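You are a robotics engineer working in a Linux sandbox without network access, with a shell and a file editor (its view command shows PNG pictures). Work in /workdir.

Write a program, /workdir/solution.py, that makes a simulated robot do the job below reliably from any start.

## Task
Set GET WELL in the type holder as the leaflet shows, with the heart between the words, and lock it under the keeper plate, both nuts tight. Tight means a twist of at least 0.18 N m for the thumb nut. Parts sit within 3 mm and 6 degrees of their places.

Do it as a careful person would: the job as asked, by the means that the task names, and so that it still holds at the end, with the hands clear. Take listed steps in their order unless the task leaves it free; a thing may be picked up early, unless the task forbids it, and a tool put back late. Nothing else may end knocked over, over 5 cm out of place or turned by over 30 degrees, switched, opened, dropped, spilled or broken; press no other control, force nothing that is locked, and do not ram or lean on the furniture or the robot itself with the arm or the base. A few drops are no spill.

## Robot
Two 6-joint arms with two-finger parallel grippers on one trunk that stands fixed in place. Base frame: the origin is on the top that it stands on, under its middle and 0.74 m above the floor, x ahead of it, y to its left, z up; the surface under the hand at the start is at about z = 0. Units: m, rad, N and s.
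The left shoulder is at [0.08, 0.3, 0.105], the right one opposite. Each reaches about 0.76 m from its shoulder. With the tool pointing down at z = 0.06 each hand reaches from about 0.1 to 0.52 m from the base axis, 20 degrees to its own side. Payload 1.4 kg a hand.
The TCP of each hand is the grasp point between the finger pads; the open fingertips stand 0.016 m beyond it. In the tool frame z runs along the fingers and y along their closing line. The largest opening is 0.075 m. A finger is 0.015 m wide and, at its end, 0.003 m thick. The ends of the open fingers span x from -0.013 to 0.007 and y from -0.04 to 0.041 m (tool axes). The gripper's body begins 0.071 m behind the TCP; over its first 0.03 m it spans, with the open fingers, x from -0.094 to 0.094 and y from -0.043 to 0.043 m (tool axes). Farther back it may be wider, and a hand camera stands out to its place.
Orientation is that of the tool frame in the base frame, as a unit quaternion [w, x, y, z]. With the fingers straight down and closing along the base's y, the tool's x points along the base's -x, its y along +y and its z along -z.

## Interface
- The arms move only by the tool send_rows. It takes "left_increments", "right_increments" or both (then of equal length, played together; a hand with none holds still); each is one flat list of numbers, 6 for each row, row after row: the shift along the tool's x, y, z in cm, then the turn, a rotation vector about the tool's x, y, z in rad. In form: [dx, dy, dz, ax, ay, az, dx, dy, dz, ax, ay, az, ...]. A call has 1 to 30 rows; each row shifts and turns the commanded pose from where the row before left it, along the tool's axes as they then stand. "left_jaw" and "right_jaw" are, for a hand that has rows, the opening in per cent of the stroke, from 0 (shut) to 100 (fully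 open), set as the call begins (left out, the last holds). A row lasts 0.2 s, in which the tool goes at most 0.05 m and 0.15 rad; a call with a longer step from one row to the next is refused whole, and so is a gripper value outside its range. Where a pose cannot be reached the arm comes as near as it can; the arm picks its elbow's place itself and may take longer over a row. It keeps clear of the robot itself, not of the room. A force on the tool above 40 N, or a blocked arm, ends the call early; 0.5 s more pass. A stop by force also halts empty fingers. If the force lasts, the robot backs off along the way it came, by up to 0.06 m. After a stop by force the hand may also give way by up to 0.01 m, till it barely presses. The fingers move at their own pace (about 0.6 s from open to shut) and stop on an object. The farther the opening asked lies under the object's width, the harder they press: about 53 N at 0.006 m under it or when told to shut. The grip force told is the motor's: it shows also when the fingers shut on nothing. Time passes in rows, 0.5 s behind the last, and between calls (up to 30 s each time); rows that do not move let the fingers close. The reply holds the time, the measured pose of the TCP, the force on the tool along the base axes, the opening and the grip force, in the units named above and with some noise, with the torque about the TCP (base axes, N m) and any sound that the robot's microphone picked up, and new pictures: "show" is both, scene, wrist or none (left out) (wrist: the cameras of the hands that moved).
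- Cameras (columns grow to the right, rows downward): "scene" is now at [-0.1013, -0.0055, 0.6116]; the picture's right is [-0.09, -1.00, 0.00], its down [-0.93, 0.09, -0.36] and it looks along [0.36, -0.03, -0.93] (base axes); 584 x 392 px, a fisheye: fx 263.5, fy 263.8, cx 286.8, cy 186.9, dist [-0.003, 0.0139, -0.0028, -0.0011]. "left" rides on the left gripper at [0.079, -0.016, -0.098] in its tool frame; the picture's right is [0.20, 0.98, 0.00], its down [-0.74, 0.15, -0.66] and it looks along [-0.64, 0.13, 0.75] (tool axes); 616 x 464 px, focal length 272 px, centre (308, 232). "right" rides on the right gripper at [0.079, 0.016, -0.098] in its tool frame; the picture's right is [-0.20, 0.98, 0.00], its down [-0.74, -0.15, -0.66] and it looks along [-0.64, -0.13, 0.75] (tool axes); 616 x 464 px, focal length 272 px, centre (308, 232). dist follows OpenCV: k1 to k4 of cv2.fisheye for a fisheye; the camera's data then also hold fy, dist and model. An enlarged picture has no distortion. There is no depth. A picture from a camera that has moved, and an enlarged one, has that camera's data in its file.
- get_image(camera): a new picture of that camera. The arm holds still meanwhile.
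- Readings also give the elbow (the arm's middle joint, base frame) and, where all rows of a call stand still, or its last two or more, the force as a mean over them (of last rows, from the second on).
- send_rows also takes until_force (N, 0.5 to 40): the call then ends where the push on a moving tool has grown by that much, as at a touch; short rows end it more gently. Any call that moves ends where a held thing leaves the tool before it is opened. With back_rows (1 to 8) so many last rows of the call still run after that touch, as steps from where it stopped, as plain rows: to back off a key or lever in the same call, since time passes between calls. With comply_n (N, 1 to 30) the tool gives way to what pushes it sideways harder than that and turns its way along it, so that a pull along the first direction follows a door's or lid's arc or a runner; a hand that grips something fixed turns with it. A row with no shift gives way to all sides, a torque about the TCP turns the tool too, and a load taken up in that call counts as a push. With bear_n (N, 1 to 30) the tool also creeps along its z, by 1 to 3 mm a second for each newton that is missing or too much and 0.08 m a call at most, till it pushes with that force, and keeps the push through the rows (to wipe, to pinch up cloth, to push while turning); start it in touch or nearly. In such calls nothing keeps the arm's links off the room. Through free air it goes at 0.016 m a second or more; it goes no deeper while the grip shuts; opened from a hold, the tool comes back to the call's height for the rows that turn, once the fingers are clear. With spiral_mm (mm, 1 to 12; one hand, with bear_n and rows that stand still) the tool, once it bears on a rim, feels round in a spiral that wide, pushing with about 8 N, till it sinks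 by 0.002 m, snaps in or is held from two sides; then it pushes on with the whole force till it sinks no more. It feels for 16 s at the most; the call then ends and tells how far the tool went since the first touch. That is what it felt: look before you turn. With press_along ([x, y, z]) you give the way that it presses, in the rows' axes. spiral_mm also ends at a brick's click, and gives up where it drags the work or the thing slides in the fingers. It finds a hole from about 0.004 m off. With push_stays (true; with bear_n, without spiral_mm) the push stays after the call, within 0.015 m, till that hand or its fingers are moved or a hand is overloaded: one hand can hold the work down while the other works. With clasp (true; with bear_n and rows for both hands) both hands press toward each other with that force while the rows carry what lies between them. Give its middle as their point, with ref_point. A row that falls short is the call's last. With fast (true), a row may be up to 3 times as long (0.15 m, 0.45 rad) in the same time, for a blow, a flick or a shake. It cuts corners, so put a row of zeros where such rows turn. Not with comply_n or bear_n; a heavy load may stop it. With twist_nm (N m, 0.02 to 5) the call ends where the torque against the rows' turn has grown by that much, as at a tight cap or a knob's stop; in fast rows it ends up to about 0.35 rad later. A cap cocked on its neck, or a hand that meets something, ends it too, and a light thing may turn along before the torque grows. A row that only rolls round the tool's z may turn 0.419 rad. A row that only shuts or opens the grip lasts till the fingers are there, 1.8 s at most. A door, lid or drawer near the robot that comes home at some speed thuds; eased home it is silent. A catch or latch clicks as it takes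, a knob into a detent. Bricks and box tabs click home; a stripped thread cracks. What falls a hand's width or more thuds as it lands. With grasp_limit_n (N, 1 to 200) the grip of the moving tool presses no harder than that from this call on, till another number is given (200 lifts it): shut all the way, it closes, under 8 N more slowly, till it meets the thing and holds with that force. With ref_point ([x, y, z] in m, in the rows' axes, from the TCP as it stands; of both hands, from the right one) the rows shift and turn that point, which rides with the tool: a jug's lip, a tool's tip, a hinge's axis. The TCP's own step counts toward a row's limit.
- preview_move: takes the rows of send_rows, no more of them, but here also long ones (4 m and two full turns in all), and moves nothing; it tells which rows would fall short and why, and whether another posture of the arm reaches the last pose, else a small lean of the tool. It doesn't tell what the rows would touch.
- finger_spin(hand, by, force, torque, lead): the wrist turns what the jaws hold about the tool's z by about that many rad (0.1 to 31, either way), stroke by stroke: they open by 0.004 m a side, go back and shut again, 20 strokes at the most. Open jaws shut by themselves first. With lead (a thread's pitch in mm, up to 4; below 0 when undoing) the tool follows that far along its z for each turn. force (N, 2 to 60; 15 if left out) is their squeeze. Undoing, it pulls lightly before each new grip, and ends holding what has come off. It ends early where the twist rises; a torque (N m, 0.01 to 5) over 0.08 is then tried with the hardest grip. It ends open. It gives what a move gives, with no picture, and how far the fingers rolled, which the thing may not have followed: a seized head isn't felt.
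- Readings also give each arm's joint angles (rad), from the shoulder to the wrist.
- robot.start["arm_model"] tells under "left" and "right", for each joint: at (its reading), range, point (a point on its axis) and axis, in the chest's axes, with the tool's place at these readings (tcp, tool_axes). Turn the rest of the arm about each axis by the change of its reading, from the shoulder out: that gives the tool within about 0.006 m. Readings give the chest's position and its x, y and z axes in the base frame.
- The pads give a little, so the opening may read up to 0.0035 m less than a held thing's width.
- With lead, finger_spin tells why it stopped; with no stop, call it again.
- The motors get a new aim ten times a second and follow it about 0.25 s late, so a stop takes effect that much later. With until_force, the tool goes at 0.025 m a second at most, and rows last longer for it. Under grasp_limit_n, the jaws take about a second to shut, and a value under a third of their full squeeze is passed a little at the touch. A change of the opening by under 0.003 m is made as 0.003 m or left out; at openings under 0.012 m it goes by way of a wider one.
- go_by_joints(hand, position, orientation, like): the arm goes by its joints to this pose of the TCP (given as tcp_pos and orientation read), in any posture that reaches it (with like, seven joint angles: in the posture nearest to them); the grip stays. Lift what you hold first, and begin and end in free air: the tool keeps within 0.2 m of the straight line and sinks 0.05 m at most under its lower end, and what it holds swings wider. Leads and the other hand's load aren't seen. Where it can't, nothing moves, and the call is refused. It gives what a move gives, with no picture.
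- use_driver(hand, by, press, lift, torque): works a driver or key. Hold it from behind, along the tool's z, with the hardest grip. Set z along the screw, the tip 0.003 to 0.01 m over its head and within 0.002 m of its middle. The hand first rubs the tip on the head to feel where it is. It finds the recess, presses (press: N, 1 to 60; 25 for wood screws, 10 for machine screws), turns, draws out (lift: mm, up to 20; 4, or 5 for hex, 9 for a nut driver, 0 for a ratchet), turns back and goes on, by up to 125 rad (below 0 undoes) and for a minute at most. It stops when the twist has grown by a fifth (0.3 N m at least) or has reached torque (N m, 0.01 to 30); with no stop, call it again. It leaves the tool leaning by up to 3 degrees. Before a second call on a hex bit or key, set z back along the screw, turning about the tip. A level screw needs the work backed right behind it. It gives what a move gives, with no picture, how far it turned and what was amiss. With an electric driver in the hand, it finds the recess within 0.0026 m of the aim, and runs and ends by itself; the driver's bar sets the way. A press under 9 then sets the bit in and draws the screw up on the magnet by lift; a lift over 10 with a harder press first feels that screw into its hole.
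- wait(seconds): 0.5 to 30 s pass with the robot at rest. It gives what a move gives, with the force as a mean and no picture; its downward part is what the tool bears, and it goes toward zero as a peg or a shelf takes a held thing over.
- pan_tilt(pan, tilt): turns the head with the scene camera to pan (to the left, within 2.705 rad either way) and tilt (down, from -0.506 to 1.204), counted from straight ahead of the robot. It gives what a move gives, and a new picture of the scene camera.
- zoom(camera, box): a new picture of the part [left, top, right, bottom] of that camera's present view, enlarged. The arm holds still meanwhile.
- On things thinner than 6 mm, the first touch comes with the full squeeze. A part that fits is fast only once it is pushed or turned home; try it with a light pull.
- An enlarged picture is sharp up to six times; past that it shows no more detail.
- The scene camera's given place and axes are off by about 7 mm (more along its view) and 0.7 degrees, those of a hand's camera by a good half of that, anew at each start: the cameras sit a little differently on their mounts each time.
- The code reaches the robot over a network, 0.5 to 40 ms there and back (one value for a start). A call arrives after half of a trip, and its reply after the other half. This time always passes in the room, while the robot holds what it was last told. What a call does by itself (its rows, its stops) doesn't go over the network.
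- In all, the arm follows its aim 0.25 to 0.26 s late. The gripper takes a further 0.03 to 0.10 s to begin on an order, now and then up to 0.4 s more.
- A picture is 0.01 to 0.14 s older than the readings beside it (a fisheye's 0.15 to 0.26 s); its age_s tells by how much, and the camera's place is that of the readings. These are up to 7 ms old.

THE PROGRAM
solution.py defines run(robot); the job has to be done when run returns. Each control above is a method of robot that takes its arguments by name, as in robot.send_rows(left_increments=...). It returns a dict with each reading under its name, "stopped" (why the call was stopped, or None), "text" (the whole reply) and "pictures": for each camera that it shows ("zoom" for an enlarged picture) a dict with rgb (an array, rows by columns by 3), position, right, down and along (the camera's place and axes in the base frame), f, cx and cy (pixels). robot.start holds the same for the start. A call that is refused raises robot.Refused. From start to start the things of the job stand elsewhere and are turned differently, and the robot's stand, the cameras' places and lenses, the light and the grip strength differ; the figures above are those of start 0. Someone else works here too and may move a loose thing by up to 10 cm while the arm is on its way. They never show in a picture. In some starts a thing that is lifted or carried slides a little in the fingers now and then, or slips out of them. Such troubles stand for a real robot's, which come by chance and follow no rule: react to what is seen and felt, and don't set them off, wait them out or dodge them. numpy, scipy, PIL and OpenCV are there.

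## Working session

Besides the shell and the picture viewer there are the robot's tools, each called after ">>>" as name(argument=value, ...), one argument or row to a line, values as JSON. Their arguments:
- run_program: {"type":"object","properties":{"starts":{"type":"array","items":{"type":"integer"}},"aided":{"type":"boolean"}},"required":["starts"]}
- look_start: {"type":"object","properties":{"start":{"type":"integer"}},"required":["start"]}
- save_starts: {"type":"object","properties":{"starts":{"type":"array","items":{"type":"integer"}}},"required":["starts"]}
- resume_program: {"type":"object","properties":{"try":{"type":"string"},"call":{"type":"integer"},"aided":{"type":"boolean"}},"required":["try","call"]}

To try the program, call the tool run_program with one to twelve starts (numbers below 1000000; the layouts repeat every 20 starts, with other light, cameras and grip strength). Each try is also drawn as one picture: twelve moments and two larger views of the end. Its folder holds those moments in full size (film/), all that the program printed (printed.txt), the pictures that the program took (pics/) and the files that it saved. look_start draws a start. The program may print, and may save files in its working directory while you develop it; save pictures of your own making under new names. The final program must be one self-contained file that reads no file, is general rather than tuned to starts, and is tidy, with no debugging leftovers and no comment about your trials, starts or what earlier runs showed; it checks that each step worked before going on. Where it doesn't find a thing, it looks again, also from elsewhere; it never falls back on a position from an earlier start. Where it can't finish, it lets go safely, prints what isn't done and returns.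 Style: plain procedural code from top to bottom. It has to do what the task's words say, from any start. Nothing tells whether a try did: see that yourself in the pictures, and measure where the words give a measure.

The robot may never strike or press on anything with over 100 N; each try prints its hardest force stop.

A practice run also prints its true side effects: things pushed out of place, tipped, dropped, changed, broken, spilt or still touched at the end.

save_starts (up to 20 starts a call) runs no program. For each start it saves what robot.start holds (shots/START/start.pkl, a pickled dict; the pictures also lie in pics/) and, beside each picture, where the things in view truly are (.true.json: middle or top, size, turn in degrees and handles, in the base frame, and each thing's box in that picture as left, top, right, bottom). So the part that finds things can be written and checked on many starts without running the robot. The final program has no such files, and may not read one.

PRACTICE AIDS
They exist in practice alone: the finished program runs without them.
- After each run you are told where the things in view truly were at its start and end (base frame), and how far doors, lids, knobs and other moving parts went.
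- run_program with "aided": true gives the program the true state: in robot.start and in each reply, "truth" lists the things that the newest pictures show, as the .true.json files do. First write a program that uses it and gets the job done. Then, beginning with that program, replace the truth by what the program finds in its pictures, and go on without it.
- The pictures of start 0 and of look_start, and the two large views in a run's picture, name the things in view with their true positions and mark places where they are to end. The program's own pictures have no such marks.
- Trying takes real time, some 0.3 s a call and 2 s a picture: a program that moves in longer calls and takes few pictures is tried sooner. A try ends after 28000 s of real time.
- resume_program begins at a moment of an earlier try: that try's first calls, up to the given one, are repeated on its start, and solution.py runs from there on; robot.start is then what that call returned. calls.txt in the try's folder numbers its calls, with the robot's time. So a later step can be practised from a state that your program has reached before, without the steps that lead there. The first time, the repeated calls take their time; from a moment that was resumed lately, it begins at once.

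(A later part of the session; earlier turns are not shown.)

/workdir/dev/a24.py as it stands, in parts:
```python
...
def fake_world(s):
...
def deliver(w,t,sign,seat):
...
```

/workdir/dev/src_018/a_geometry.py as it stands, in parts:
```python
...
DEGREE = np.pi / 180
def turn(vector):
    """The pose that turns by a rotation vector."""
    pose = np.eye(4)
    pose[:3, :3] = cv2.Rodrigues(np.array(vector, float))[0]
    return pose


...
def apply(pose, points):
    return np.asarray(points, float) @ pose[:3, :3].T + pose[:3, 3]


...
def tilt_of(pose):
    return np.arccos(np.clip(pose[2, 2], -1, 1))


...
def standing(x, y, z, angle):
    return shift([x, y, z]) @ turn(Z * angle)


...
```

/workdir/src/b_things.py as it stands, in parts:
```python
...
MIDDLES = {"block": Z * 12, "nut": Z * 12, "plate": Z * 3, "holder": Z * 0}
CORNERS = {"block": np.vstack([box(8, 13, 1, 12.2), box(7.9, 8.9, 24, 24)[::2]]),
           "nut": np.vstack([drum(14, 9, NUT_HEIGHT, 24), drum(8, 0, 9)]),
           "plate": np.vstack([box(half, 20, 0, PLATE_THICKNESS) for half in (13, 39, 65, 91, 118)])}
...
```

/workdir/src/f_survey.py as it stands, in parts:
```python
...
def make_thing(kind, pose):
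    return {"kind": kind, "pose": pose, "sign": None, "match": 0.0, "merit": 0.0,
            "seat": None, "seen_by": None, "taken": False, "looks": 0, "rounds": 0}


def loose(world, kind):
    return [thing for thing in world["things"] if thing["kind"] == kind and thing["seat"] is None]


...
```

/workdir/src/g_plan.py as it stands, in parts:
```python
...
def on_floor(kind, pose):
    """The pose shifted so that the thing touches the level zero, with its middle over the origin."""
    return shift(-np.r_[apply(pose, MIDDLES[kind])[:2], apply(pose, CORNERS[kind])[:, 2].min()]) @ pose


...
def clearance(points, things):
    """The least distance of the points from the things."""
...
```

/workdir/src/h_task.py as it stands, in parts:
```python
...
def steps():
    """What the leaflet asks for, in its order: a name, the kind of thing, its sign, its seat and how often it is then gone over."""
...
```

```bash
PINCH_FRAME = turn(X * np.pi / 2)
LEAST_SCORES = {"block": 0.45, "nut": 0.35, "plate": 0.45}
RIMS = {"block": POCKET_DEPTH, "plate": STUD_TOP - PLATE_SEAT, "nut": STUD_TOP - NUT_SEAT - NUT_TRAVEL}
LIGHT_GRIP, FULL_GRIP = 13, 200


def nearest_turn(pose, turns, other):
    """The pose after that one of some turns which leaves it most like another."""
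    return min((pose @ way for way in turns), key=lambda turned: length(difference(turned, other)[3:]))


def find_again(world, arm, thing, view):
    """Finds a thing exactly, and what lies about it; says whether it is near where it was taken to be."""
    kind, middle, hand = thing["kind"], middle_of(thing), hand_solids(arm)
    glance_at_holder(world, arm, view)
    known = landmarks(world, thing)
    if kind == "plate":
        found = [fit_plate(view, thing["pose"], hand + solids_of(known))]
    else:
        close = look_closely(arm, middle, 32 if thing["seen_by"] else 48)
        unmoved = fit_thing(close, kind, thing["pose"], [3, 3, 2, 0.03, 0.03, 0.05], 2.5, hand + solids_of(known))
        found = one_each(things_in(close, hand, known, middle) + [{**unmoved, "merit": unmoved["merit"] - 0.05}])
    found = [other for other in found if other["kind"] == kind and is_clear(other) and length(middle_of(other) - middle) < 45]
    if not found:
        return False
    best = min(found, key=lambda other: length(middle_of(other) - middle) + 15 * (other["sign"] != thing["sign"]))
    best["pose"] = nearest_turn(best["pose"], ALIKE["plate" if kind == "block" and not best["sign"] else kind], thing["pose"])
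    if not best["sign"] and length(difference(best["pose"], thing["pose"])[3:]) < 0.25:
        best.update(sign=thing["sign"], match=thing["match"])
    thing.update(best, seen_by=arm["name"])
    for other in besides(loose(world, kind), thing):
        if length(middle_of(other) - middle_of(thing)) < 14:
            forget(world, other)
    look_about(world, arm, view, middle_of(thing), 90)
    return True


def view_of(arm, thing):
    """A picture from the hand's camera that shows the whole of a thing, as large as may be."""
    return look(arm) if thing["kind"] == "plate" else look_closely(arm, middle_of(thing), 30)


def fit_load(arm, view, others=()):
    """Finds how the load sits between the fingers, where it may have slid and turned; says whether it is seen."""
    load, frame = arm["load"], tool_now(arm) @ PINCH_FRAME
    view = {**view, "pose": inverse(frame) @ view["pose"]}
    others = [apply(inverse(frame), corners) for corners in [*hand_solids(arm), *others]]
    shape, pose = SHAPES[load["kind"]], inverse(PINCH_FRAME) @ load["held"]
    spread = [2, 2, 0.5, 0.015, 0.015 if load["kind"] != "nut" else 1e-3, 0.05]
    fit = fit_edges(view, shape, pose, spread, 1.5, others)
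    if fit[1] < 0.8 * load["score"]:
        angles = np.arange(-6, 7) * (1.5 if load["kind"] == "plate" else 5) * DEGREE
        spread = [8, 8, 0.5, 0.015, 0.015, 0.3]
        fit = max(fit, search_edges(view, shape, pose, spread, lattice(1.0, 9, 9, 0), angles, others, 8), key=lambda f: f[1])
    load["seen_held"] = fit[1] > LEAST_SCORES[load["kind"]]
    if load["seen_held"]:
        load.update(held=PINCH_FRAME @ fit[0], pose=frame @ fit[0], score=fit[1])
    return load["seen_held"]


def holds(arm):
    return arm["load"] is not None and gap_now(arm) > 8


def carry(arm):
    """Checks that the load is still in the hand, and notes where it is."""
    if not holds(arm):
        raise RuntimeError(f"the {arm['load']['kind']} has left the fingers")
    arm["load"]["pose"] = tool_now(arm) @ arm["load"]["held"]


def shut_on(arm, width, force):
    """Shuts the fingers on a thing of a width; opens them again if they find something else."""
    opening = gap_now(arm)
    if abs(set_gap(arm, 0, grasp_limit_n=force) - width + 1.5) > 4:
        set_gap(arm, opening)
        raise RuntimeError("the fingers have missed their hold")


def pick_up(world, arm, thing, grip, play):
    """Takes hold of a thing from the hover above it, and lifts it. Till that has worked, the grip counts as failed."""
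    arm["failed"].append(thing["pose"] @ grip["tool"])
    move_to(arm, hover_over(thing["pose"] @ grip["tool"]) @ shift(Z * 15), 2.0, gap=grip["width"] + 2 * play)
    for back in (14, 0):
        move_to(arm, thing["pose"] @ grip["tool"] @ shift(-Z * back), 1.5 if back else 1.0)
        spread = [3, 3, 1.5, 0.015, 0.015, 1e-3 if thing["kind"] == "nut" else 0.04]
        view = view_of(arm, thing)
        others = hand_solids(arm) + solids_of(landmarks(world, thing))
        pose, score = fit_edges(view, SHAPES[thing["kind"]], thing["pose"], spread, 2.5, others)
        if score < LEAST_SCORES[thing["kind"]]:
            raise RuntimeError(f"the {thing['kind']} is no longer under the hand")
        thing["pose"] = pose
    if farthest(tool_now(arm), thing["pose"] @ grip["tool"], HAND_POINTS[:, None].mean(0)) > 1.5:
        move_to(arm, thing["pose"] @ grip["tool"], 1.0)
    off = inverse(grip["tool"]) @ inverse(thing["pose"]) @ tool_now(arm)
    held = inverse(grip["tool"] @ shift(off[:3, 3] * [1, 0, 1]) @ turn(turn_of(off) * Y))
    shut_on(arm, grip["width"], FULL_GRIP)
    arm["failed"].pop()
    arm["load"] = thing
    thing.update(held=held, width=grip["width"], grip=grip, score=1.0, seen_held=False, taken=True, misses=0, looks=0, rounds=0)
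    follow(arm, line(tool_now(arm), shift(Z * 35) @ tool_now(arm) @ shift(-Z * 5)))
    carry(arm)
    fit_load(arm, view_of(arm, thing))


def let_go(arm):
    """Opens the fingers just clear of the load and draws the hand back."""
    load = arm["load"]
    carry(arm)
    set_gap(arm, load["width"] + 2 * PLAY - 4)
    arm["load"] = None
    follow(arm, line(tool_now(arm), hover_over(tool_now(arm))))


def is_bare(arm, spot):
    """Looks whether there is nothing but the mat about a spot."""
    view, ground = look(arm), lattice(4, 24, 24, 0) + spot
    ground = ground[~hidden(view, ground, hand_solids(arm) + solids_of([arm["load"]])) & in_picture(view, project(view, ground))]
    return len(ground) == 0 or sample(mat_mask(view).astype(np.float32), project(view, ground)[None]).mean() > 0.85


def lay_down(world, arm, seat):
    """Lays the load on a free spot of the mat. Till that has worked, the spot counts as taken."""
    load = arm["load"]
    pose, spots = choose_spot(world, arm, seat), world["spots"]
    spot = np.r_[apply(pose, MIDDLES[load["kind"]])[:2], MAT_TOP]
    world["spots"] = [other for other in spots if length(other - spot) > 45]
    travel(arm, shift(Z * HOVER) @ pose @ inverse(load["held"]))
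    carry(arm)
    if not is_bare(arm, spot):
        raise RuntimeError("something lies on the spot that seemed free")
    _, laid, _ = laying(load["kind"], load["held"])
    fit_load(arm, view_of(arm, load))
    _, relaid, resting = laying(load["kind"], load["held"])
    tool = pose @ inverse(laid) @ relaid @ inverse(load["held"])
    if joint_room(arm, tool) < 0 or farthest(shift(Z * HOVER) @ tool, tool_now(arm), HAND_BODY) > 40:
        world["spots"] = spots
        raise RuntimeError(f"the {load['kind']} has turned in the fingers")
    move_to(arm, shift(Z * 5) @ tool, 2.0)
    press_to(arm, shift(-Z * 1.5) @ tool)
    let_go(arm)
    load.update(pose=pose @ inverse(laid) @ resting, seen_by=None, merit=2.0)
    world["spots"] = spots


# ---------------------------------------------------------------- seating a thing in the holder

def well_held(load):
    """Whether the load is seen to sit in the fingers nearly as one of the grips for seating has it."""
    if not load["seen_held"] or not any(load["grip"] is grip for grip in SETTING_GRIPS[load["kind"]]):
        return False
    off = inverse(load["grip"]["tool"]) @ inverse(load["held"]) @ shift(Z * FINGERTIP)
    slid, turned = off[:3, 3] - Z * FINGERTIP, abs(turn_of(off)[1])
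    most = {"block": (4.5, 3.5, 0.2), "plate": (12, 2.5, 0.2), "nut": (2.0, 3.0, 0.06)}[load["kind"]]
    return abs(slid[0]) < most[0] and abs(slid[2]) < most[1] and turned < most[2]


def telling_points(kind):
    """The points of a thing that have to meet their places."""
    return {"block": box(8, 13, 0, 0)[::2], "plate": np.outer(STUD_XS, X), "nut": drum(3, 0, 10, 4)}[kind]


def sight(world, arm, seat, reach):
    """Finds the holder and the load in one picture; gives the way of the load's telling points to their places."""
    load = arm["load"]
    carry(arm)
    view = look(arm)
    carry(arm)
    seen = fit_holder(world, arm, view, reach) or fit_holder(world, arm, view, 12)
    if seen and load["kind"] != "plate":
        view = look_closely(arm, (apply(world["holder"]["pose"] @ seat, Z * RIMS[load["kind"]]) + middle_of(load)) / 2, 42)
        seen = fit_holder(world, arm, view, 1.0)
    if not seen:
        world["holder"]["seen_by"] = None
        raise RuntimeError("the type holder is not where it was")
    if not fit_load(arm, view, holder_solids(world)):
        raise RuntimeError(f"the {load['kind']} is not to be seen between the fingers")
    points = telling_points(load["kind"])
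    return apply(world["holder"]["pose"] @ seat, points) - apply(load["pose"], points)


def line_up(world, arm, seat):
    """Brings the load over its seat, clear of all that stands beside it."""
    load = arm["load"]
    for first in (True, False):
        tool = shift(Z * (RIMS[load["kind"]] + 25)) @ world["holder"]["pose"] @ seat @ inverse(load["held"])
        if farthest(tool_now(arm), tool, HAND_POINTS) > 40:
            travel(arm, tool)
        else:
            move_to(arm, tool, 2.0)
        if length(sight(world, arm, seat, 8 if first else 2.5)[:, :2]).max() < 4:
            break


def press_home(world, arm, seat):
    """Lowers the load to its rim, each time aiming off by what it missed before, till it goes in; then presses it down."""
    load, place, errors = arm["load"], world["holder"]["pose"] @ seat, arm["errors"]
    rim_height = RIMS[load["kind"]]
    for count in range(14):
        if not well_held(load):
            raise RuntimeError(f"the {load['kind']} has slid in the fingers")
        held, aim = load["held"], rim_height + (-5 if count else 3)
        come_down(arm, shift(Z * aim) @ place @ inverse(held), rim_height + 7 - aim)
        height = -sight(world, arm, seat, 2.5)[:, 2].min()
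        miss = difference(shift(Z * aim) @ world["holder"]["pose"] @ seat, tool_now(arm) @ held)
        arm["errors"] = errors
        if height < rim_height - 2.3:
            break
        place = nudged(place, miss * ([0.6, 0.6, 0, 0, 0, 0.6] if count else 0.9))
    else:
        raise RuntimeError(f"the {load['kind']} does not find its place")
    press_to(arm, shift(-Z * 3) @ place @ inverse(load["held"]))
    if height > 3.5 and -sight(world, arm, seat, 2.5)[:, 2].min() > 3.5:
        raise RuntimeError(f"the {load['kind']} does not go home")


def sits_right(world, arm, thing, seat):
    """Looks whether a thing that has been let go sits in its seat, and a block the right way round."""
    kind, view = thing["kind"], look(arm)
    fit_holder(world, arm, view, 2.5)
    if kind != "plate":
        view = look_closely(arm, apply(world["holder"]["pose"] @ seat, MIDDLES[kind]), 42)
        fit_holder(world, arm, view, 1.0)
    place = world["holder"]["pose"] @ seat
    spread = [0.4, 0.4, 3, 0.05, 0.05, 1e-3 if kind == "nut" else 0.02]
    pose, score = fit_edges(view, SHAPES[kind], place, spread, 1.5, hand_solids(arm) + holder_solids(world, thing))
    sign, match, turned = read_sign(view, pose) if kind == "block" else (None, 0.0, pose)
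    thing["pose"] = turned if match > 0.85 else pose
    misread = match > 0.85 and sign != thing["sign"]
    return score > LEAST_SCORES[kind] and not misread and farthest(thing["pose"], place, telling_points(kind)) < 3


def settle(world, arm, thing, seat):
    """Counts a thing as seated if it is seen to sit right; says whether it does."""
    if sits_right(world, arm, thing, seat):
        thing.update(seat=seat.copy(), pose=world["holder"]["pose"] @ seat)
    return thing["seat"] is not None


def set_in(world, arm, seat):
    """Seats the load in the holder and lets go of it; a nut gets its first turn on the thread."""
    load = arm["load"]
    load["misses"] += 1
    line_up(world, arm, seat)
    press_home(world, arm, seat)
    try:
        if load["kind"] == "nut":
            turn_nut(world, arm, seat, inverse(load["held"]))
    finally:
        let_go(arm)
    if not settle(world, arm, load, seat):
        raise RuntimeError(f"the {load['kind']} does not sit right")


def check_block(world, block):
    """Looks once more at a block of the finished row."""
    seat = block["seat"]
    _, arm, grip = setting_grips(world, "block", seat)[0]
    make_way(world, arm)
    travel(arm, hover_over(world["holder"]["pose"] @ seat @ grip["tool"]), gap=STROKE)
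    if not sits_right(world, arm, block, seat):
        block["seat"] = None


# ---------------------------------------------------------------- tightening a nut

ON_NUT = SETTING_GRIPS["nut"][0]["tool"]
SNUG_TWIST, FULL_TWIST = 0.16, 0.37  # N m as read, with the wrist's friction


def twist_now(arm):
    return arm["reading"][arm["name"] + "_ft_torque"][2]


def rolls_to(arm, end, step):
    start = polar(arm, tool_now(arm))[5]
    return np.linspace(start, end, int(abs(end - start) / step) + 2)[1:]


def turn_nut(world, arm, seat, on_nut):
    """Turns a nut clockwise as far as the wrist goes, bearing on it lightly; says whether it has become stiff."""
    try:
        follow(arm, stroke(world, arm, seat @ shift(-Z * 1.5), on_nut, rolls_to(arm, -SWEEP, 0.115)),
               learn=False, twist_nm=0.22)
    except RuntimeError as stop:
        if "torque" not in str(stop):
            raise
        return True
    return twist_now(arm) > SNUG_TWIST


def draw_tight(world, arm, seat):
    """Turns a snug nut on in small steps; says whether its twist has reached the full measure."""
    twists = [0.0]
    for tool in stroke(world, arm, seat, ON_NUT, rolls_to(arm, -SWEEP, 0.04)[:25]):
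        follow(arm, [tool], learn=False, rest=2)
        twists.append(twist_now(arm))
        if np.mean(twists[-2:]) > FULL_TWIST:
            return True
    return False


def tighten(world, nut):
    """Runs a nut down its stud with a light grip that slips when it is snug, then draws it tight with a firm one."""
    seat, snug = nut["seat"], nut["rounds"] > 0
    _, arm, grip = setting_grips(world, "nut", seat)[0]
    wide = grip["width"] + 2 * PLAY
    make_way(world, arm)
    travel(arm, hover_over(*stroke(world, arm, seat, ON_NUT, [SWEEP])), gap=wide)
    for _ in range(24):
        if not sits_right(world, arm, nut, seat):
            nut["seat"], world["holder"]["seen_by"] = None if seat[2, 3] > NUT_SEAT + 3.5 else seat, None
            raise RuntimeError("the nut is not to be seen on its stud")
        seat[2, 3] = apply(inverse(world["holder"]["pose"]), nut["pose"][:3, 3])[2]
        snug = snug and seat[2, 3] < NUT_SEAT + 1.5
        move_to(arm, *stroke(world, arm, seat, ON_NUT, [SWEEP]), 1.8)
        shut_on(arm, grip["width"], FULL_GRIP if snug else LIGHT_GRIP)
        tight = snug and draw_tight(world, arm, seat)
        snug = snug or turn_nut(world, arm, seat, ON_NUT)
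        set_gap(arm, wide)
        if tight:
            return back_off(arm)
        if not arm["in_step"]:
            get_in_step(arm)
        follow(arm, stroke(world, arm, seat @ shift(Z * 1.5), ON_NUT, rolls_to(arm, SWEEP, 0.115)), learn=False)
    raise LookupError("the nut does not get tight")


# ---------------------------------------------------------------- fetching the wanted thing

def is_wanted(world, thing, sign):
    """Whether a thing is to be picked up: for its sign, to stand it up and read that, or to clear the holder."""
    to_be_read = thing["sign"] is None and thing["taken"] and tilt_of(thing["pose"]) > 0.5
    return thing["sign"] == sign or to_be_read or is_on_holder(world, thing)


def candidates(world, kind, sign, seat):
    """The loose things that are, or may turn out to be, the wanted one; the likeliest first."""
    place, ranks = (world["holder"]["pose"] @ seat)[:3, 3], []
    for thing in loose(world, kind):
        unread = (thing["match"] < 0.85 and not thing["seen_by"]) or (thing["sign"] is None and tilt_of(thing["pose"]) < 0.5)
        if is_wanted(world, thing, sign) and thing["looks"] < 8:
            ranks.append((length(middle_of(thing) - place) + 1000 * (is_doubtful(thing) - thing["taken"]), thing))
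        elif unread and thing["looks"] < 3:
            ranks.append((5000 + thing["match"], thing))
    return [thing for _, thing in cheapest_first(ranks)]


def search(world):
    """Searches the table, step by step and ever more widely. In the end any block whose sign doesn't show may be stood up."""
    yield survey(world)
    yield scan(world, SCAN_PLACES[:2])
    yield look_round(world, middle_of(world["holder"]))
    yield scan(world, SCAN_PLACES[2:])
    for thing in loose(world, "block"):
        thing.update(taken=thing["taken"] or thing["sign"] is None, looks=0)
    yield


def study(world, thing):
    """Looks at a thing and its neighbours from well above; forgets it if it isn't there."""
    middle, seen = middle_of(thing), False
    arm = nearest_arm(world, middle)
    for other in loose(world, "block") + loose(world, "nut"):
        if other is not thing and length(middle_of(other) - middle) < 45 and thing["seen_by"]:
            other.update(seen_by=None, merit=0.0)
    for view in lookouts(world, arm, middle):
        seen = find_again(world, arm, thing, view) or seen
        if seen and (thing["kind"] != "block" or thing["sign"]):
            break
    if not seen:
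        forget(world, thing)


def fetch(world, kind, sign, seat):
    """Finds the wanted thing and picks it up, unless it is found to sit in its seat."""
    searches = search(world)
    for _ in range(30):
        while not candidates(world, kind, sign, seat):
            if next(searches, "over") == "over":
                raise LookupError(f"the {kind} is not to be found within reach")
        thing = candidates(world, kind, sign, seat)[0]
        thing["looks"] += 1
        known = is_wanted(world, thing, sign) and not is_doubtful(thing)
        way = choose_grip(world, thing, seat if thing["sign"] == sign else None) if known else None
        if way is None:
            study(world, thing)
            continue
        arm, grip, play = way
        hover, planned_for = hover_over(thing["pose"] @ grip["tool"]), thing["sign"]
        if farthest(tool_now(arm), hover, HAND_POINTS) < 25:
            move_to(arm, hover, 4.0, gap=STROKE)
        else:
            travel(arm, hover, gap=STROKE)
        view = look(arm)
        if not find_again(world, arm, thing, view):
            look_about(world, arm, view)
            study(world, thing)
            continue
        place = nearest_turn(world["holder"]["pose"] @ seat, ALIKE[kind], thing["pose"])
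        if thing["sign"] == sign and farthest(thing["pose"], place, telling_points(kind)) < 5:
            if settle(world, arm, thing, inverse(world["holder"]["pose"]) @ place):
                return
        as_planned = thing["sign"] == planned_for and farthest(hover_over(thing["pose"] @ grip["tool"]), hover, HAND_POINTS) < 15
        if as_planned and is_wanted(world, thing, sign) and picking_effort(world, arm, thing, thing["pose"], grip, play) < np.inf:
            return pick_up(world, arm, thing, grip, play)
    raise RuntimeError(f"no hand gets hold of the {kind}")


def bring(world, kind, sign, seat):
    """Takes a thing to its seat, or to a free spot from where it can be seated."""
    if not any(arm["load"] for arm in world["arms"].values()):
        fetch(world, kind, sign, seat)
    for arm in [arm for arm in world["arms"].values() if arm["load"]]:
        load = arm["load"]
        make_way(world, arm)
        cost, turned = best_seating(world, arm, kind, seat, inverse(load["held"]))
        if load["sign"] == sign and cost < np.inf and well_held(load) and load["misses"] < 3:
            set_in(world, arm, turned)
        else:
            lay_down(world, arm, seat)


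# ---------------------------------------------------------------- the job

def back_off(arm):
    """Draws the hand up into free air, and makes its commanded pose known again if it isn't."""
    if not arm["in_step"]:
        arm["command"] = read_pose(arm["reading"], arm["name"])
    tool = tool_now(arm)
    if tool[2, 3] < 80:
        follow(arm, line(tool, shift(Z * 25) @ tool @ shift(-Z * 20)), learn=False)
    if not arm["in_step"]:
        get_in_step(arm)


def free_hands(world):
    """After a mishap: notes a thing that has left the fingers, opens the empty hands a little and draws all back."""
    for arm in world["arms"].values():
        load = arm["load"]
        if load is not None and not holds(arm):
            world["fallen"], arm["load"] = {**load, "pose": tool_now(arm) @ load["held"]}, None
            forget(world, load)
        if not arm["parked"]:
            if arm["load"] is None:
                set_gap(arm, gap_now(arm) + 10)
            back_off(arm)


def look_for_fallen(world):
    """Looks about the place over which a thing has left the fingers, till one of its kind turns up there."""
    fallen, before = world["fallen"], list(world["things"])
    point = np.r_[middle_of(fallen)[:2], 20]
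    arm = nearest_arm(world, point)
    for view in lookouts(world, arm, point) if fallen["kind"] != "plate" else ():
        look_about(world, arm, view)
        new = [thing for thing in loose(world, fallen["kind"]) if thing["seen_by"] and not any(thing is old for old in before)]
        if new:
            min(new, key=lambda thing: length(middle_of(thing) - point))["taken"] = True
            break
    world["fallen"] = None


def get_ready(world):
    """Calibrates the arms and finds the holder, as far as that is still to be done."""
    for arm in world["arms"].values():
        if not arm["in_step"]:
            get_in_step(arm)
    for arm in world["arms"].values():
        if arm["grid"] is None:
            make_way(world, arm)
            calibrate(arm)
    if not world["holder"]["seen_by"]:
        survey(world)


def steps():
    """What the leaflet asks for, in its order: a name, the kind of thing, its sign, its seat and how often it is then gone over."""
    blocks = [(f"the {sign} in pocket {k + 1}", "block", sign, shift([x, 0, -POCKET_DEPTH]))
              for k, (sign, x) in enumerate(zip(ROW, POCKET_XS))]
    left, right = [(f"the {side} nut", "nut", None, shift([x, 0, NUT_SEAT + NUT_TRAVEL]))
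                   for side, x in zip(("left", "right"), STUD_XS)]
    plate = ("the keeper plate", "plate", None, shift(Z * PLATE_SEAT))
    return [(*block, rounds) for rounds in (0, 1) for block in blocks] + [(*plate, 0), (*left, 1), (*right, 1), (*left, 2)]


def sitting(world, kind, seat):
    """The thing that has been set in a seat, or None."""
    return next((thing for thing in seated(world) if thing["kind"] == kind and abs(thing["seat"][0, 3] - seat[0, 3]) < 1), None)


def steps_left(world):
    things = [(step, sitting(world, step[1], step[3])) for step in steps()]
    return [step for step, thing in things if thing is None or thing["rounds"] < step[4]]


def do_step(world, kind, sign, seat):
    """Brings a thing on toward its seat; one that sits there is gone over: a block is checked, a nut tightened."""
    thing = sitting(world, kind, seat)
    if thing is None:
        return bring(world, kind, sign, seat)
    if kind == "nut":
        tighten(world, thing)
    else:
        check_block(world, thing)
    thing["rounds"] += 1


def work(world):
    """Does the steps in their order, and tries again after a mishap."""
    tries, trouble = {}, False
    while steps_left(world):
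        name, kind, sign, seat, _ = steps_left(world)[0]
        tries[name] = tries.get(name, 0) + 1
        if tries[name] > 24:
            raise LookupError(f"{name} takes too many tries")
        try:
            if trouble:
                free_hands(world)
            trouble = False
            get_ready(world)
            if world["fallen"]:
                look_for_fallen(world)
            do_step(world, kind, sign, seat)
        except (RuntimeError, world["robot"].Refused) as mishap:
            trouble = True
            print(f"Trying {name} again, as {mishap}.")


def leave(world):
    """Lays down what a hand still holds, and parks both arms."""
    for _ in range(4):
        try:
            free_hands(world)
            for arm in [arm for arm in world["arms"].values() if arm["load"]]:
                lay_down(world, arm, None)
            return make_way(world)
        except (RuntimeError, world["robot"].Refused) as mishap:
            print(f"Trying to clear the hands again, as {mishap}.")


def run(robot):
    holder = make_thing("holder", np.eye(4))
    world = {"robot": robot, "arms": {name: make_arm(robot, name) for name in ("left", "right")},
             "holder": holder, "things": [holder], "fallen": None}
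    try:
        work(world)
        print("GET WELL is set, with the heart between the words, and both nuts are tight.")
    except LookupError as trouble:
        print(f"Not done: {', '.join(dict.fromkeys(step[0] for step in steps_left(world)))}; {trouble}.")
    leave(world)
E
cd dev && python - <<'E'
from ed import *
sub('f_survey.py','''"taken": False, "looks": 0}''','''"taken": False, "looks": 0, "rounds": 0}''')
sub('f_survey.py','''def is_clear(sighting):''','''def is_on_holder(world, thing):
    return (np.abs(apply(inverse(world["holder"]["pose"]), middle_of(thing))[:2]) < [128, 40]).all()


def is_clear(sighting):''')
sub('f_survey.py','''    on_holder = (np.abs(apply(inverse(world["holder"]["pose"]), middle)[:2]) < [135, 42]).all()
    if middle[0] > 570 or (on_holder and kind == "nut" and not seen_by):
''','''    if middle[0] > 590 or (is_on_holder(world, sighting) and sighting["merit"] < 1.6 and not seen_by):
''')
redef('f_survey.py','look_about','''
def glance_at_holder(world, arm, view):
    """Renews the holder's pose from a picture, if that shows it from near."""
    middle = middle_of(world["holder"])
    if in_picture(view, project(view, middle)) and length(middle - view["pose"][:3, 3]) < 280:
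        fit_holder(world, arm, view, 3)


def look_about(world, arm, view, point=None, reach=np.inf):
    """Looks closely at the patches in the hand camera's view that it hasn't yet accounted for: at all, or those about a point."""
    hand, eye, spots = hand_solids(arm), view["pose"][:3, 3], []
    glance_at_holder(world, arm, view)
    for kind in ("block", "nut"):
        known = [thing for thing in world["things"] if thing["seat"] is not None or thing["seen_by"] == arm["name"]]
        covering = solids_of([thing for thing in known if thing["kind"] in (kind, "block")])
        for pixels in patches(view, kind, hand + covering):
            spot = on_level(view, pixels.mean(0), 17)
            new = all(length(spot - other) > 15 for other in spots)
            if new and length(spot - eye) < 380 and (point is None or length(spot - point) < reach):
                spots.append(spot)
                for sighting in things_in(look_closely(arm, spot, 45), hand, landmarks(world), spot):
                    note(world, sighting, arm)
''')
s=open('/workdir/src/f_survey.py').read();a=s.index('def known_to');b=s.index('def look_round');open('/workdir/src/f_survey.py','w').write(s[:a]+s[b:])
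sub('d_find.py','''def things_in(''','''def one_each(fits):
    """The sightings that are worth noting, only the best where several show the same thing."""
    fits = sorted((fit for fit in fits if fit["merit"] > 1.3 and -8 < middle_of(fit)[2] < 70), key=lambda fit: -fit["merit"])
    return [fit for k, fit in enumerate(fits) if all(length(middle_of(fit) - middle_of(other)) > 14 for other in fits[:k])]


def things_in(''')
sub('d_find.py','''*solids_of(known)])
    fits = sorted((fit for fit in fits if fit["merit"] > 1.3 and -8 < middle_of(fit)[2] < 70), key=lambda fit: -fit["merit"])
    return [fit for k, fit in enumerate(fits) if all(length(middle_of(fit) - middle_of(other)) > 14 for other in fits[:k])]
''','''*solids_of(known)])
    return one_each(fits)
''')
sub('d_find.py','''{"kind": "plate", "pose": pose, "score": score, "merit": score + 0.9}''','''{"kind": "plate", "pose": pose, "sign": None, "match": 0.0, "score": score, "merit": score + 1}''')
sub('e_arm.py','''"parked": False, "load": None}''','''"parked": False, "load": None, "failed": []}''')
sub('e_arm.py','''    follow(arm, line(tool_now(arm), target), 0.8, **options)
    for _ in range(4):
        if farthest(tool_now(arm), target, points) < within:
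            break
''','''    follow(arm, line(tool_now(arm), target), 0.8, **options)
    for count in range(4):
        if farthest(tool_now(arm), target, points) < within:
            break
        if count and farthest(tool_now(arm), target, points) > 8:
            raise RuntimeError(f"something is in the way of the {arm['name']} hand")
''')
redef('e_arm.py','route','''
def route(arm, start, end):
    """Tool poses from start to end, with the hand and its load clear above the things and well away from the arm's own base."""
    first, last, load = polar(arm, start), polar(arm, end), arm["load"]
    height = max(first[2], last[2], TRAVEL_HEIGHT)
    corners = [first, np.r_[first[:2], height, first[3:]], np.r_[first[0], max(first[1], 230), height, first[3:]],
               np.r_[last[0], max(last[1], 230), height, last[3:]], np.r_[last[:2], height, last[3:]], last]
    poses = []
    for here, there in zip(corners, corners[1:]):
        way = np.abs(there - here)
        spin = abs((there - here)[[0, 5]].sum()) + way[3] + way[4]
        for share in np.linspace(0, 1, int(np.ceil(max((450 * way[0] + way[1] + way[2]) / 35, spin / 0.11))) + 1)[1:]:
            place = here + share * (there - here)
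            leaning = (from_polar(arm, place - lean * np.eye(6)[3]) for lean in np.arange(0, place[3] - there[3] + 0.6, 0.03))
            pose = next((pose for pose in leaning if joint_room(arm, pose) >= 0), from_polar(arm, place))
            if load is not None and way[2] == 0:
                pose[2, 3] += max(LOAD_HEIGHT - apply(pose @ load["held"], CORNERS[load["kind"]])[:, 2].min(), 0)
            poses.append(pose)
    return poses + [end]
''')
sub('e_arm.py','STROKE, TRAVEL_HEIGHT = 75.0, 95.0','STROKE, TRAVEL_HEIGHT, LOAD_HEIGHT = 75.0, 95.0, 58.0')
sub('e_arm.py','''    get_in_step(arm)
    inward''','''    inward''')
E
cat > a24.py <<'E'
from dv import *
import time
def fake_world(s):
    st=pickle.load(open(f'/workdir/shots/{s}/start.pkl','rb'))
    class R: start=st
    w={'robot':R,'arms':{n:make_arm(R,n) for n in ('left','right')},'things':[],'fallen':None}
    for t in truth0(s):
        n=t['name'];c=1e3*np.array(t['centre']);y=(t.get('yaw') or 0)*DEGREE
        if 'block' in n: p=standing(*c[:2],c[2]-12.5,y);k='block';sg=n.split()[-2].upper() if 'letter' in n else 'heart'
        elif 'nut' in n: p=standing(*c[:2],6,y);k='nut';sg=None
        elif n=='keeper plate': p=standing(*c[:2],15,y);k='plate';sg=None
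        elif 'holder' in n: p=standing(*c[:2],23,y);k='holder';sg=None
        else: continue
        if (t.get('tilt') or 0)>80: p=standing(*c[:2],8,y)@turn(Y*np.pi/2)@shift(-Z*12);sg=None
        w['things'].append({**make_thing(k,p),'sign':sg,'match':1,'seen_by':'right','merit':2,'taken':sg is None})
    w['holder']=loose(w,'holder')[0];pl=loose(w,'plate')[0]['pose'][:3,3]
    w['spots']=[np.array([x,y,6.]) for x in np.arange(pl[0]-235+42,520,16) for y in np.arange(pl[1]-348,pl[1]+348,16)]
    return w
import dv;dv.clear_of_itself=lambda a,p:True;dv.make_way=lambda w,a=None:None
def deliver(w,t,sign,seat):
    kind=t['kind'];o=''
    for k in range(6):
        way=choose_grip(w,t,seat if t['sign']==sign else None)
        if way is None: return o+' NOGRIP'
        arm,g,play=way;st=any(g is x for x in SETTING_GRIPS[kind]);o+='%s%d/%d%s'%(arm['name'][0],g['width'],lean_of(t['pose']@g['tool'])/DEGREE,'c' if play<PLAY else '')
        if st: return o
        arm['load']=t;t.update(held=inverse(g['tool']),width=g['width'])
        try: p=choose_spot(w,arm,seat)
        except RuntimeError: return o+' NOSPOT'
        finally: arm['load']=None
        _,laid,rest=laying(kind,t['held']);t['pose']=p@inverse(laid)@rest
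        if tilt_of(t['pose'])<.3: t['sign']=sign
        o+='>(%d,%d,t%d>%d)'%(*p[:2,3],tilt_of(p)/DEGREE,tilt_of(t['pose'])/DEGREE)
    return o+' LOOP'
if __name__=='__main__':
  for s in range(20):
    w=fake_world(s);out=[];t0=time.time()
    for name,kind,sign,seat,r in steps():
        if sitting(w,kind,seat): continue
        c=candidates(w,kind,sign,seat)
        if not c: continue
        t=c[0];o=str(sign or kind)+':'+deliver(w,t,sign,seat)
        o+=' T'+setting_grips(w,kind,seat)[0][1]['name'][0] if kind=='nut' else '';t['seat']=seat;t['pose']=w['holder']['pose']@seat;out.append(o)
    print(s,' '.join(out).replace(',t0>0',''),'%.0fs'%(time.time()-t0),flush=True)
E
time python a24.py
```

```text
0 G:r16/24>(232,18)r18/0 E:r18/12>(232,-62)r18/0 T:r16/18>(232,-30)r18/0 W:r18/11>(392,-318)r18/0 E:r18/18>(312,-430)r18/0 L:r18/0 L:r18/36>(232,-62)r18/0 plate:r40/0 nut:l28/0 Tr nut:r28/0 Tr 4s
1 G:r18/24>(225,-109)r18/0 E:r16/36>(225,-29)r18/0 T:l18/6>(225,2)r18/0 W:r18/11>(353,-301)r18/0 E:r18/6>(337,-461)r18/0 L:r18/12 L:r18/18>(225,-93)r18/0 plate:r40/0 nut:l28/0 Tr nut:r28/0 Tr 4s
2 G:r18/12 E:r18/24>(232,-28)r18/0 T:r16/42>(231,-28,t3>0)r18/0 heart:r18/0>(328,-412)r18/0 W:r18/29>(392,-236)r18/0 E:r16/11>(264,-236)r18/0 L:r18/0 L:l18/6>(232,-28)r18/0 plate:r40/0 nut:l28/0 Tl nut:r28/0 Tr 4s
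3 G:r18/24>(232,-62)r18/0 E:r16/18>(232,-30)r18/0 T:l16/6>(232,1)r18/0 W:r18/0 E:r18/0 L:r18/0 L:r18/11 plate:r40/0 nut:l28/0 Tr nut:r28/0 Tr 2s
4 G:r18/36>(232,-126)r18/0 E:l18/11>(232,-30)r18/0 T:r18/24>(232,-62)r18/0 W:r18/0 E:r18/0 L:r18/36>(232,-158)r18/0 plate:r40/0 nut:l28/0 Tr nut:r28/0 Tr 3s
5 G:r18/11>(232,-82)r18/0 E:r18/0 T:r16/30>(312,-66)r18/0 heart:r18/11 W:r18/0 E:r18/0 L:r18/0 L:r18/0 plate:r40/0 nut:r28/18>(280,-50)r28/0 Tr nut:r28/0 Tr 3s
6 G:r18/0 E:r18/11 T:r18/0 W:r18/0 L:r18/18>(232,-50)r18/0 L:r18/0 plate:r40/0 nut:r28/0 Tr nut:r28/18>(232,-50)r28/0 Tr 2s
7 G:r18/24>(229,28)r18/11 E:r18/11>(229,-20)r18/0 T:r18/24>(229,-20)r18/0 heart:r18/0 W:r18/0 E:r18/0 L:r16/30>(229,-20)r18/0 plate:r40/0 nut:l28/0 Tr nut:r28/0 Tr 3s
8 G:r26/35>(229,-140,t15>0)r18/0 E:r18/6>(328,-478)r18/0 T:r18/0 W:r18/11 L:r18/11 plate:r40/0 nut:r28/27>(232,-46)r28/0 Tr nut:r28/0 Tr 2s
9 G:l18/11>(215,-1)r18/0 E:r18/0 T:l16/0>(215,-1)r18/0 heart:r18/0 W:r18/11 E:r16/30>(215,-17)r18/0 L:l18/6>(279,111)r18/11 L:r18/0>(279,-369)r18/0 plate:r40/0 nut:r28/0 Tr nut:l28/0 Tl 4s
10 G:r18/0 E:r18/11 T:r18/11 W:r18/0 E:r18/36>(308,-41)r18/0 L:r18/0 L:r16/30>(244,-9)r18/0 plate:r40/0 nut:l28/0 Tr nut:r28/0 Tr 2s
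11 G:r18/12 E:r18/11 T:r18/0 heart:r16/0>(232,-450)r18/0 W:r18/0 L:r18/0 L:r16/0>(232,-66)r18/0 plate:r40/0 nut:r28/18>(280,-50)r28/0 Tr nut:r28/0 Tr 3s
12 G:r18/11 E:r16/18>(326,-68)r18/0 T:r18/0 heart:r18/0 W:r18/11 E:r18/0 L:r18/0 L:r18/0 plate:r40/0 nut:r28/0 Tr 1s
13 G:r18/24>(232,-124)r18/0 E:l18/6>(264,100)r18/11 T:r18/11 heart:r18/0 W:r18/0 L:r18/29>(280,-364)r18/0 L:l18/0>(232,3)r18/0 plate:r40/0 nut:l28/0 Tl nut:r28/0 Tr 3s
14 G:r18/24>(211,-55)r18/0 E:r16/18>(211,-55)r18/0 T:r16/23>(211,-6)r18/0 heart:r18/0 W:r18/0 E:r18/0 L:r18/0 L:r18/0 plate:r40/0 nut:l28/0 Tr nut:r28/0 Tr 3s
15 G:r18/6>(214,-15)r18/0 E:r18/12 T:r16/23>(214,-15)r18/0 heart:r18/0 W:r16/12>(374,-288)r18/0 E:r18/0 L:r18/29>(214,-48)r18/0 L:r18/0 plate:r40/0 nut:l28/0 Tr nut:r28/0 Tr 3s
16 G:r18/36>(360,-206)r18/0 E:l16/0>(232,1)r18/0 T:r16/18>(232,1)r18/0 heart:r18/12>(344,-414)r18/0 W:r18/0 L:r18/6>(232,-62)r18/0 L:r18/6>(344,-446)r18/0 plate:r40/0 nut:r28/0 Tr nut:r28/27>(232,-30)r28/0 Tr 5s
17 G:r18/11>(232,-94)r18/0 E:r16/23>(232,-30)r18/0 T:r18/11 heart:r16/0>(232,-446)r18/0 W:r18/12 E:l16/41>(231,-157,t3>0)r18/0 L:r18/0 L:r18/0 plate:r40/0 nut:l28/0 Tr nut:r28/0 Tr 3s
18 G:r16/36>(230,-57)r18/12 E:r16/36>(230,-57)r18/0 T:r16/23>(230,55)r18/11 heart:r16/0>(262,-217)r18/0 W:r18/12>(390,-233)r18/0 L:r18/0 L:l18/6>(230,6)r18/0 plate:r40/0 nut:l28/0 Tl nut:r28/0 Tr 4s
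19 G:r16/23>(232,2)r18/0 E:l18/11>(232,-30)r18/0 T:r16/30>(232,-62)r18/0 W:r18/11>(376,-350)r18/0 E:r18/0 L:r18/0 L:l18/6>(232,-30)r18/0 plate:r40/0 nut:l28/0 Tr nut:r28/0 Tr 4s
real	1m2.363s
user	1m2.357s
sys	0m0.112s
```

```bash
cd /workdir/dev && cat > b13.py <<'E'
from a24 import *
rng=np.random.default_rng(int(sys.argv[1]))
for n in range(60):
    w=fake_world(rng.integers(20));kind=rng.choice(['block','block','nut'])
    st=steps();k=rng.integers(8) if kind=='block' else 8
    for name,kd,sign,seat,r in st[:k]+(st[16:17] if kind=='nut' else []):
        c=[t for t in loose(w,kd) if t['sign']==sign];t=c[0] if c else make_thing(kd,np.eye(4))
        if not c: w['things'].append(t)
        t['seat']=seat;t['pose']=w['holder']['pose']@seat
    name,_,sign,seat,r=st[k] if kind=='block' else st[17+rng.integers(2)]
    tl=[turn(Y*np.pi/2),turn(-Y*np.pi/2),turn(X*np.pi/2),turn(X*107*DEGREE),turn(Y*np.pi),np.eye(4)] if kind=='block' else [turn(Y*a*DEGREE) for a in (56,90,180)]
    T=tl[rng.integers(len(tl))]
    while True:
        xy=rng.uniform([130,-480],[500,260]) if n%2 else apply(w['holder']['pose'],[rng.uniform(-130,130),rng.choice([-1,1])*rng.uniform(45,60),0])[:2]
        p=standing(*xy,6,rng.uniform(0,6.3))@on_floor(kind,T)
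        if clearance(apply(p,CORNERS[kind]),w['things'])>0.3 and clearance(apply(p,MIDDLES[kind])[None],w['things'])>8: break
    t={**make_thing(kind,p),'seen_by':'right','taken':True,'sign':sign if tilt_of(p)<.3 else None};w['things'].append(t);t0=time.time()
    print(kind,xy.round(),'t%.0f'%(tilt_of(p)/DEGREE),'x' if abs(p[2,0])>.5 else 'y','cl %.0f'%clearance(apply(p,CORNERS[kind]),w['things'][:-1]),deliver(w,t,sign,seat),'%.0fs'%(time.time()-t0),flush=True)
E
timeout 550 python b13.py 1
```

```text
block [243.  26.] t0 y cl 3 r18/6>(215,-16,t0>0)r18/0 1s
block [ 242. -144.] t180 y cl 4 r16/17>(215,-125,t124>109)r16/0>(231,-151,t90>90)r16/29>(222,-96,t21>0)r18/0 2s
block [ 359. -261.] t90 x cl 10 r25/0>(369,-292,t90>90)r26/36>(307,-390,t15>0)r18/0 2s
block [189. 238.] t90 x cl 250 l26/35>(229,15,t15>0)r18/0 1s
block [ 246. -302.] t107 y cl 11 r16/7>(270,-423,t90>90)r16/30>(260,-420,t21>0)r18/0 1s
nut [153.  -5.] t180 y cl 109 r28/36>(352,-202,t106>90)r28/27>(374,-217,t25>0)r28/0 1s
block [347.  35.] t180 y cl 7 r26/29>(205,-123,t112>90)r26/24>(231,-166,t28>0)r18/0 1s
nut [433.  26.] t56 x cl 82 r28/25>(230,-109,t7>0)r28/0 1s
block [247. -50.] t180 y cl 6 r16/29>(226,-164,t112>109)r16/25>(224,-121,t46>0)r18/0 1s
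nut [ 231. -475.] t56 x cl 120 r28/10>(255,-477,t7>0)r28/0 1s
block [248.  21.] t90 y cl 1 r25/14c>(221,-6,t90>90)r16/35>(212,-127,t15>0)r18/0 2s
block [ 348. -462.] t180 y cl 49 r16/18>(291,-422,t124>109)r16/31>(292,-423,t39>0)r18/0 1s
block [ 351. -282.] t0 y cl 4 r16/0>(376,-318,t0>0)r18/0 1s
nut [ 438. -434.] t56 x cl 60 r28/24>(390,-414,t15>0)r28/0 1s
block [ 355. -156.] t90 y cl 0 r16/24>(209,-65,t27>0)r18/0 1s
block [451. -12.] t90 x cl 64 r26/35>(307,-114,t15>0)r18/0 1s
block [ 378. -105.] t0 y cl 9 r16/6>(248,-78,t0>0)r18/0 1s
block [225.  85.] t90 x cl 34 r26/36>(229,-58,t15>0)r18/0 0s
block [ 235. -110.] t90 y cl 2  NOGRIP 0s
block [ 171. -330.] t180 y cl 27 r26/36>(254,-433,t106>90)r26/29>(275,-428,t21>0)r18/0 1s
block [ 224. -160.] t180 y cl 8 r16/18>(279,-414,t124>109)r16/31>(271,-432,t39>0)r18/0 1s
nut [351. 199.] t180 y cl 39 r28/36>(290,-423,t106>90)r28/36>(292,-430,t15>0)r28/0 2s
block [ 361. -143.] t90 x cl 8 r26/18>(223,-112,t34>0)r18/0 0s
nut [176.  63.] t90 x cl 69 r28/9>(222,-81,t60>56)r28/2>(229,-29,t15>0)l28/0 2s
nut [ 245. -106.] t180 y cl 2 r28/35>(222,-67,t106>90)r28/0>(223,-66,t55>55)r28/2>(229,-63,t15>0)r28/0 3s
block [204. 251.] t180 y cl 85 r26/36>(290,-389,t106>90)r26/24>(341,-384,t28>0)r18/0 1s
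nut [243.  80.] t180 y cl 9 r28/36>(224,-143,t106>90)r28/27>(224,-8,t25>0)l28/0 2s
block [207. 190.] t0 y cl 24 r16/18>(215,-17,t0>0)r18/0 1s
nut [ 374. -122.] t90 x cl 7 r28/31>(392,-183,t56>56)r28/1>(374,-288,t15>0)r28/0 2s
nut [264.  83.] t90 x cl 34 r28/18>(222,-99,t70>56)r28/2>(228,-110,t15>0)r28/0 2s
block [250. -43.] t90 y cl 7 r25/14>(242,-54,t90>90)r16/35>(376,-271,t15>0)r18/0 1s
nut [ 223. -424.] t180 y cl 69 r28/36>(222,-503,t106>90)r28/27>(226,-514,t25>0)r28/0 1s
block [ 355. -181.] t180 y cl 1 r16/12>(349,-296,t129>108)r16/0>(357,-280,t90>90)r16/23>(351,-292,t28>0)r18/0 2s
nut [ 319. -373.] t56 x cl 20 r28/10>(294,-398,t7>0)r28/0 1s
block [ 246. -117.] t90 x cl 8 r26/18>(242,-68,t90>90)r26/35>(229,-124,t15>0)r18/0 1s
nut [443. 215.] t180 y cl 54 l28/36>(269,123,t106>90)r28/36>(228,2,t15>0)r28/0 2s
block [260. -10.] t90 y cl 4 r25/0>(231,13,t90>90)r16/36>(319,-383,t15>0)r18/0 1s
block [ 247. -464.] t0 y cl 101 r18/0>(257,-461,t0>0)r18/0 1s
nut [ 249. -250.] t56 x cl 5 r28/29>(360,-286,t0>0)r28/0 1s
block [256. 167.] t90 y cl 90 l16/35>(233,-59,t15>0)r18/0 1s
block [ 201. -174.] t0 y cl 3 r18/0 0s
block [154. 234.] t180 y cl 59 r26/36>(222,-134,t106>90)r26/24>(227,-153,t28>0)r18/0 1s
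nut [ 252. -143.] t90 x cl 4 r28/36>(228,-13,t15>0)r28/0 1s
block [ 488. -141.] t107 y cl 26 r16/29>(340,-360,t40>0)r18/0 0s
block [ 360. -346.] t90 y cl 5 r16/24c>(259,-452,t27>0)r18/0 0s
block [ 208. -378.] t90 x cl 66 r26/23>(243,-480,t28>0)r18/0 0s
block [ 373. -146.] t90 y cl 4 r16/5>(335,-236,t46>0)r18/0 1s
nut [209.  96.] t56 x cl 85 r28/24>(229,-63,t15>0)r28/0 1s
nut [353. -85.] t56 x cl 1 r28/1>(213,-3,t15>0)l28/0 1s
block [436. 121.] t107 y cl 140 r16/40>(321,-129,t27>0)r18/0 0s
block [ 249. -119.] t90 y cl 1 r16/36c>(223,-63,t15>0)r18/0 1s
block [ 205. -219.] t180 y cl 51 r16/18>(239,-466,t124>109)r16/24>(232,-453,t46>0)r18/0 1s
block [ 233. -255.] t90 x cl 3 r25/0c>(349,-301,t90>90)r26/36>(303,-399,t15>0)r18/0 1s
block [ 492. -334.] t107 y cl 73 r16/22>(339,-371,t46>0)r18/0 0s
nut [ 239. -100.] t56 x cl 8 r28/11>(230,-62,t7>0)r28/0 1s
block [ 303. -278.] t90 x cl 4 r26/24>(274,-376,t27>0)r18/0 0s
block [ 219. -209.] t180 y cl 4 r26/35>(254,-483,t106>90)r26/29>(259,-478,t21>0)r18/0 1s
block [193. -26.] t107 y cl 56 r16/29>(340,-360,t40>0)r18/0 0s
block [ 249. -258.] t180 y cl 4 r16/24>(238,-483,t117>109)r16/31>(257,-474,t39>0)r18/0 1s
block [ 244. -100.] t180 y cl 10 r16/18>(227,-131,t124>109)r16/31>(308,-338,t40>0)r18/0 1s
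```

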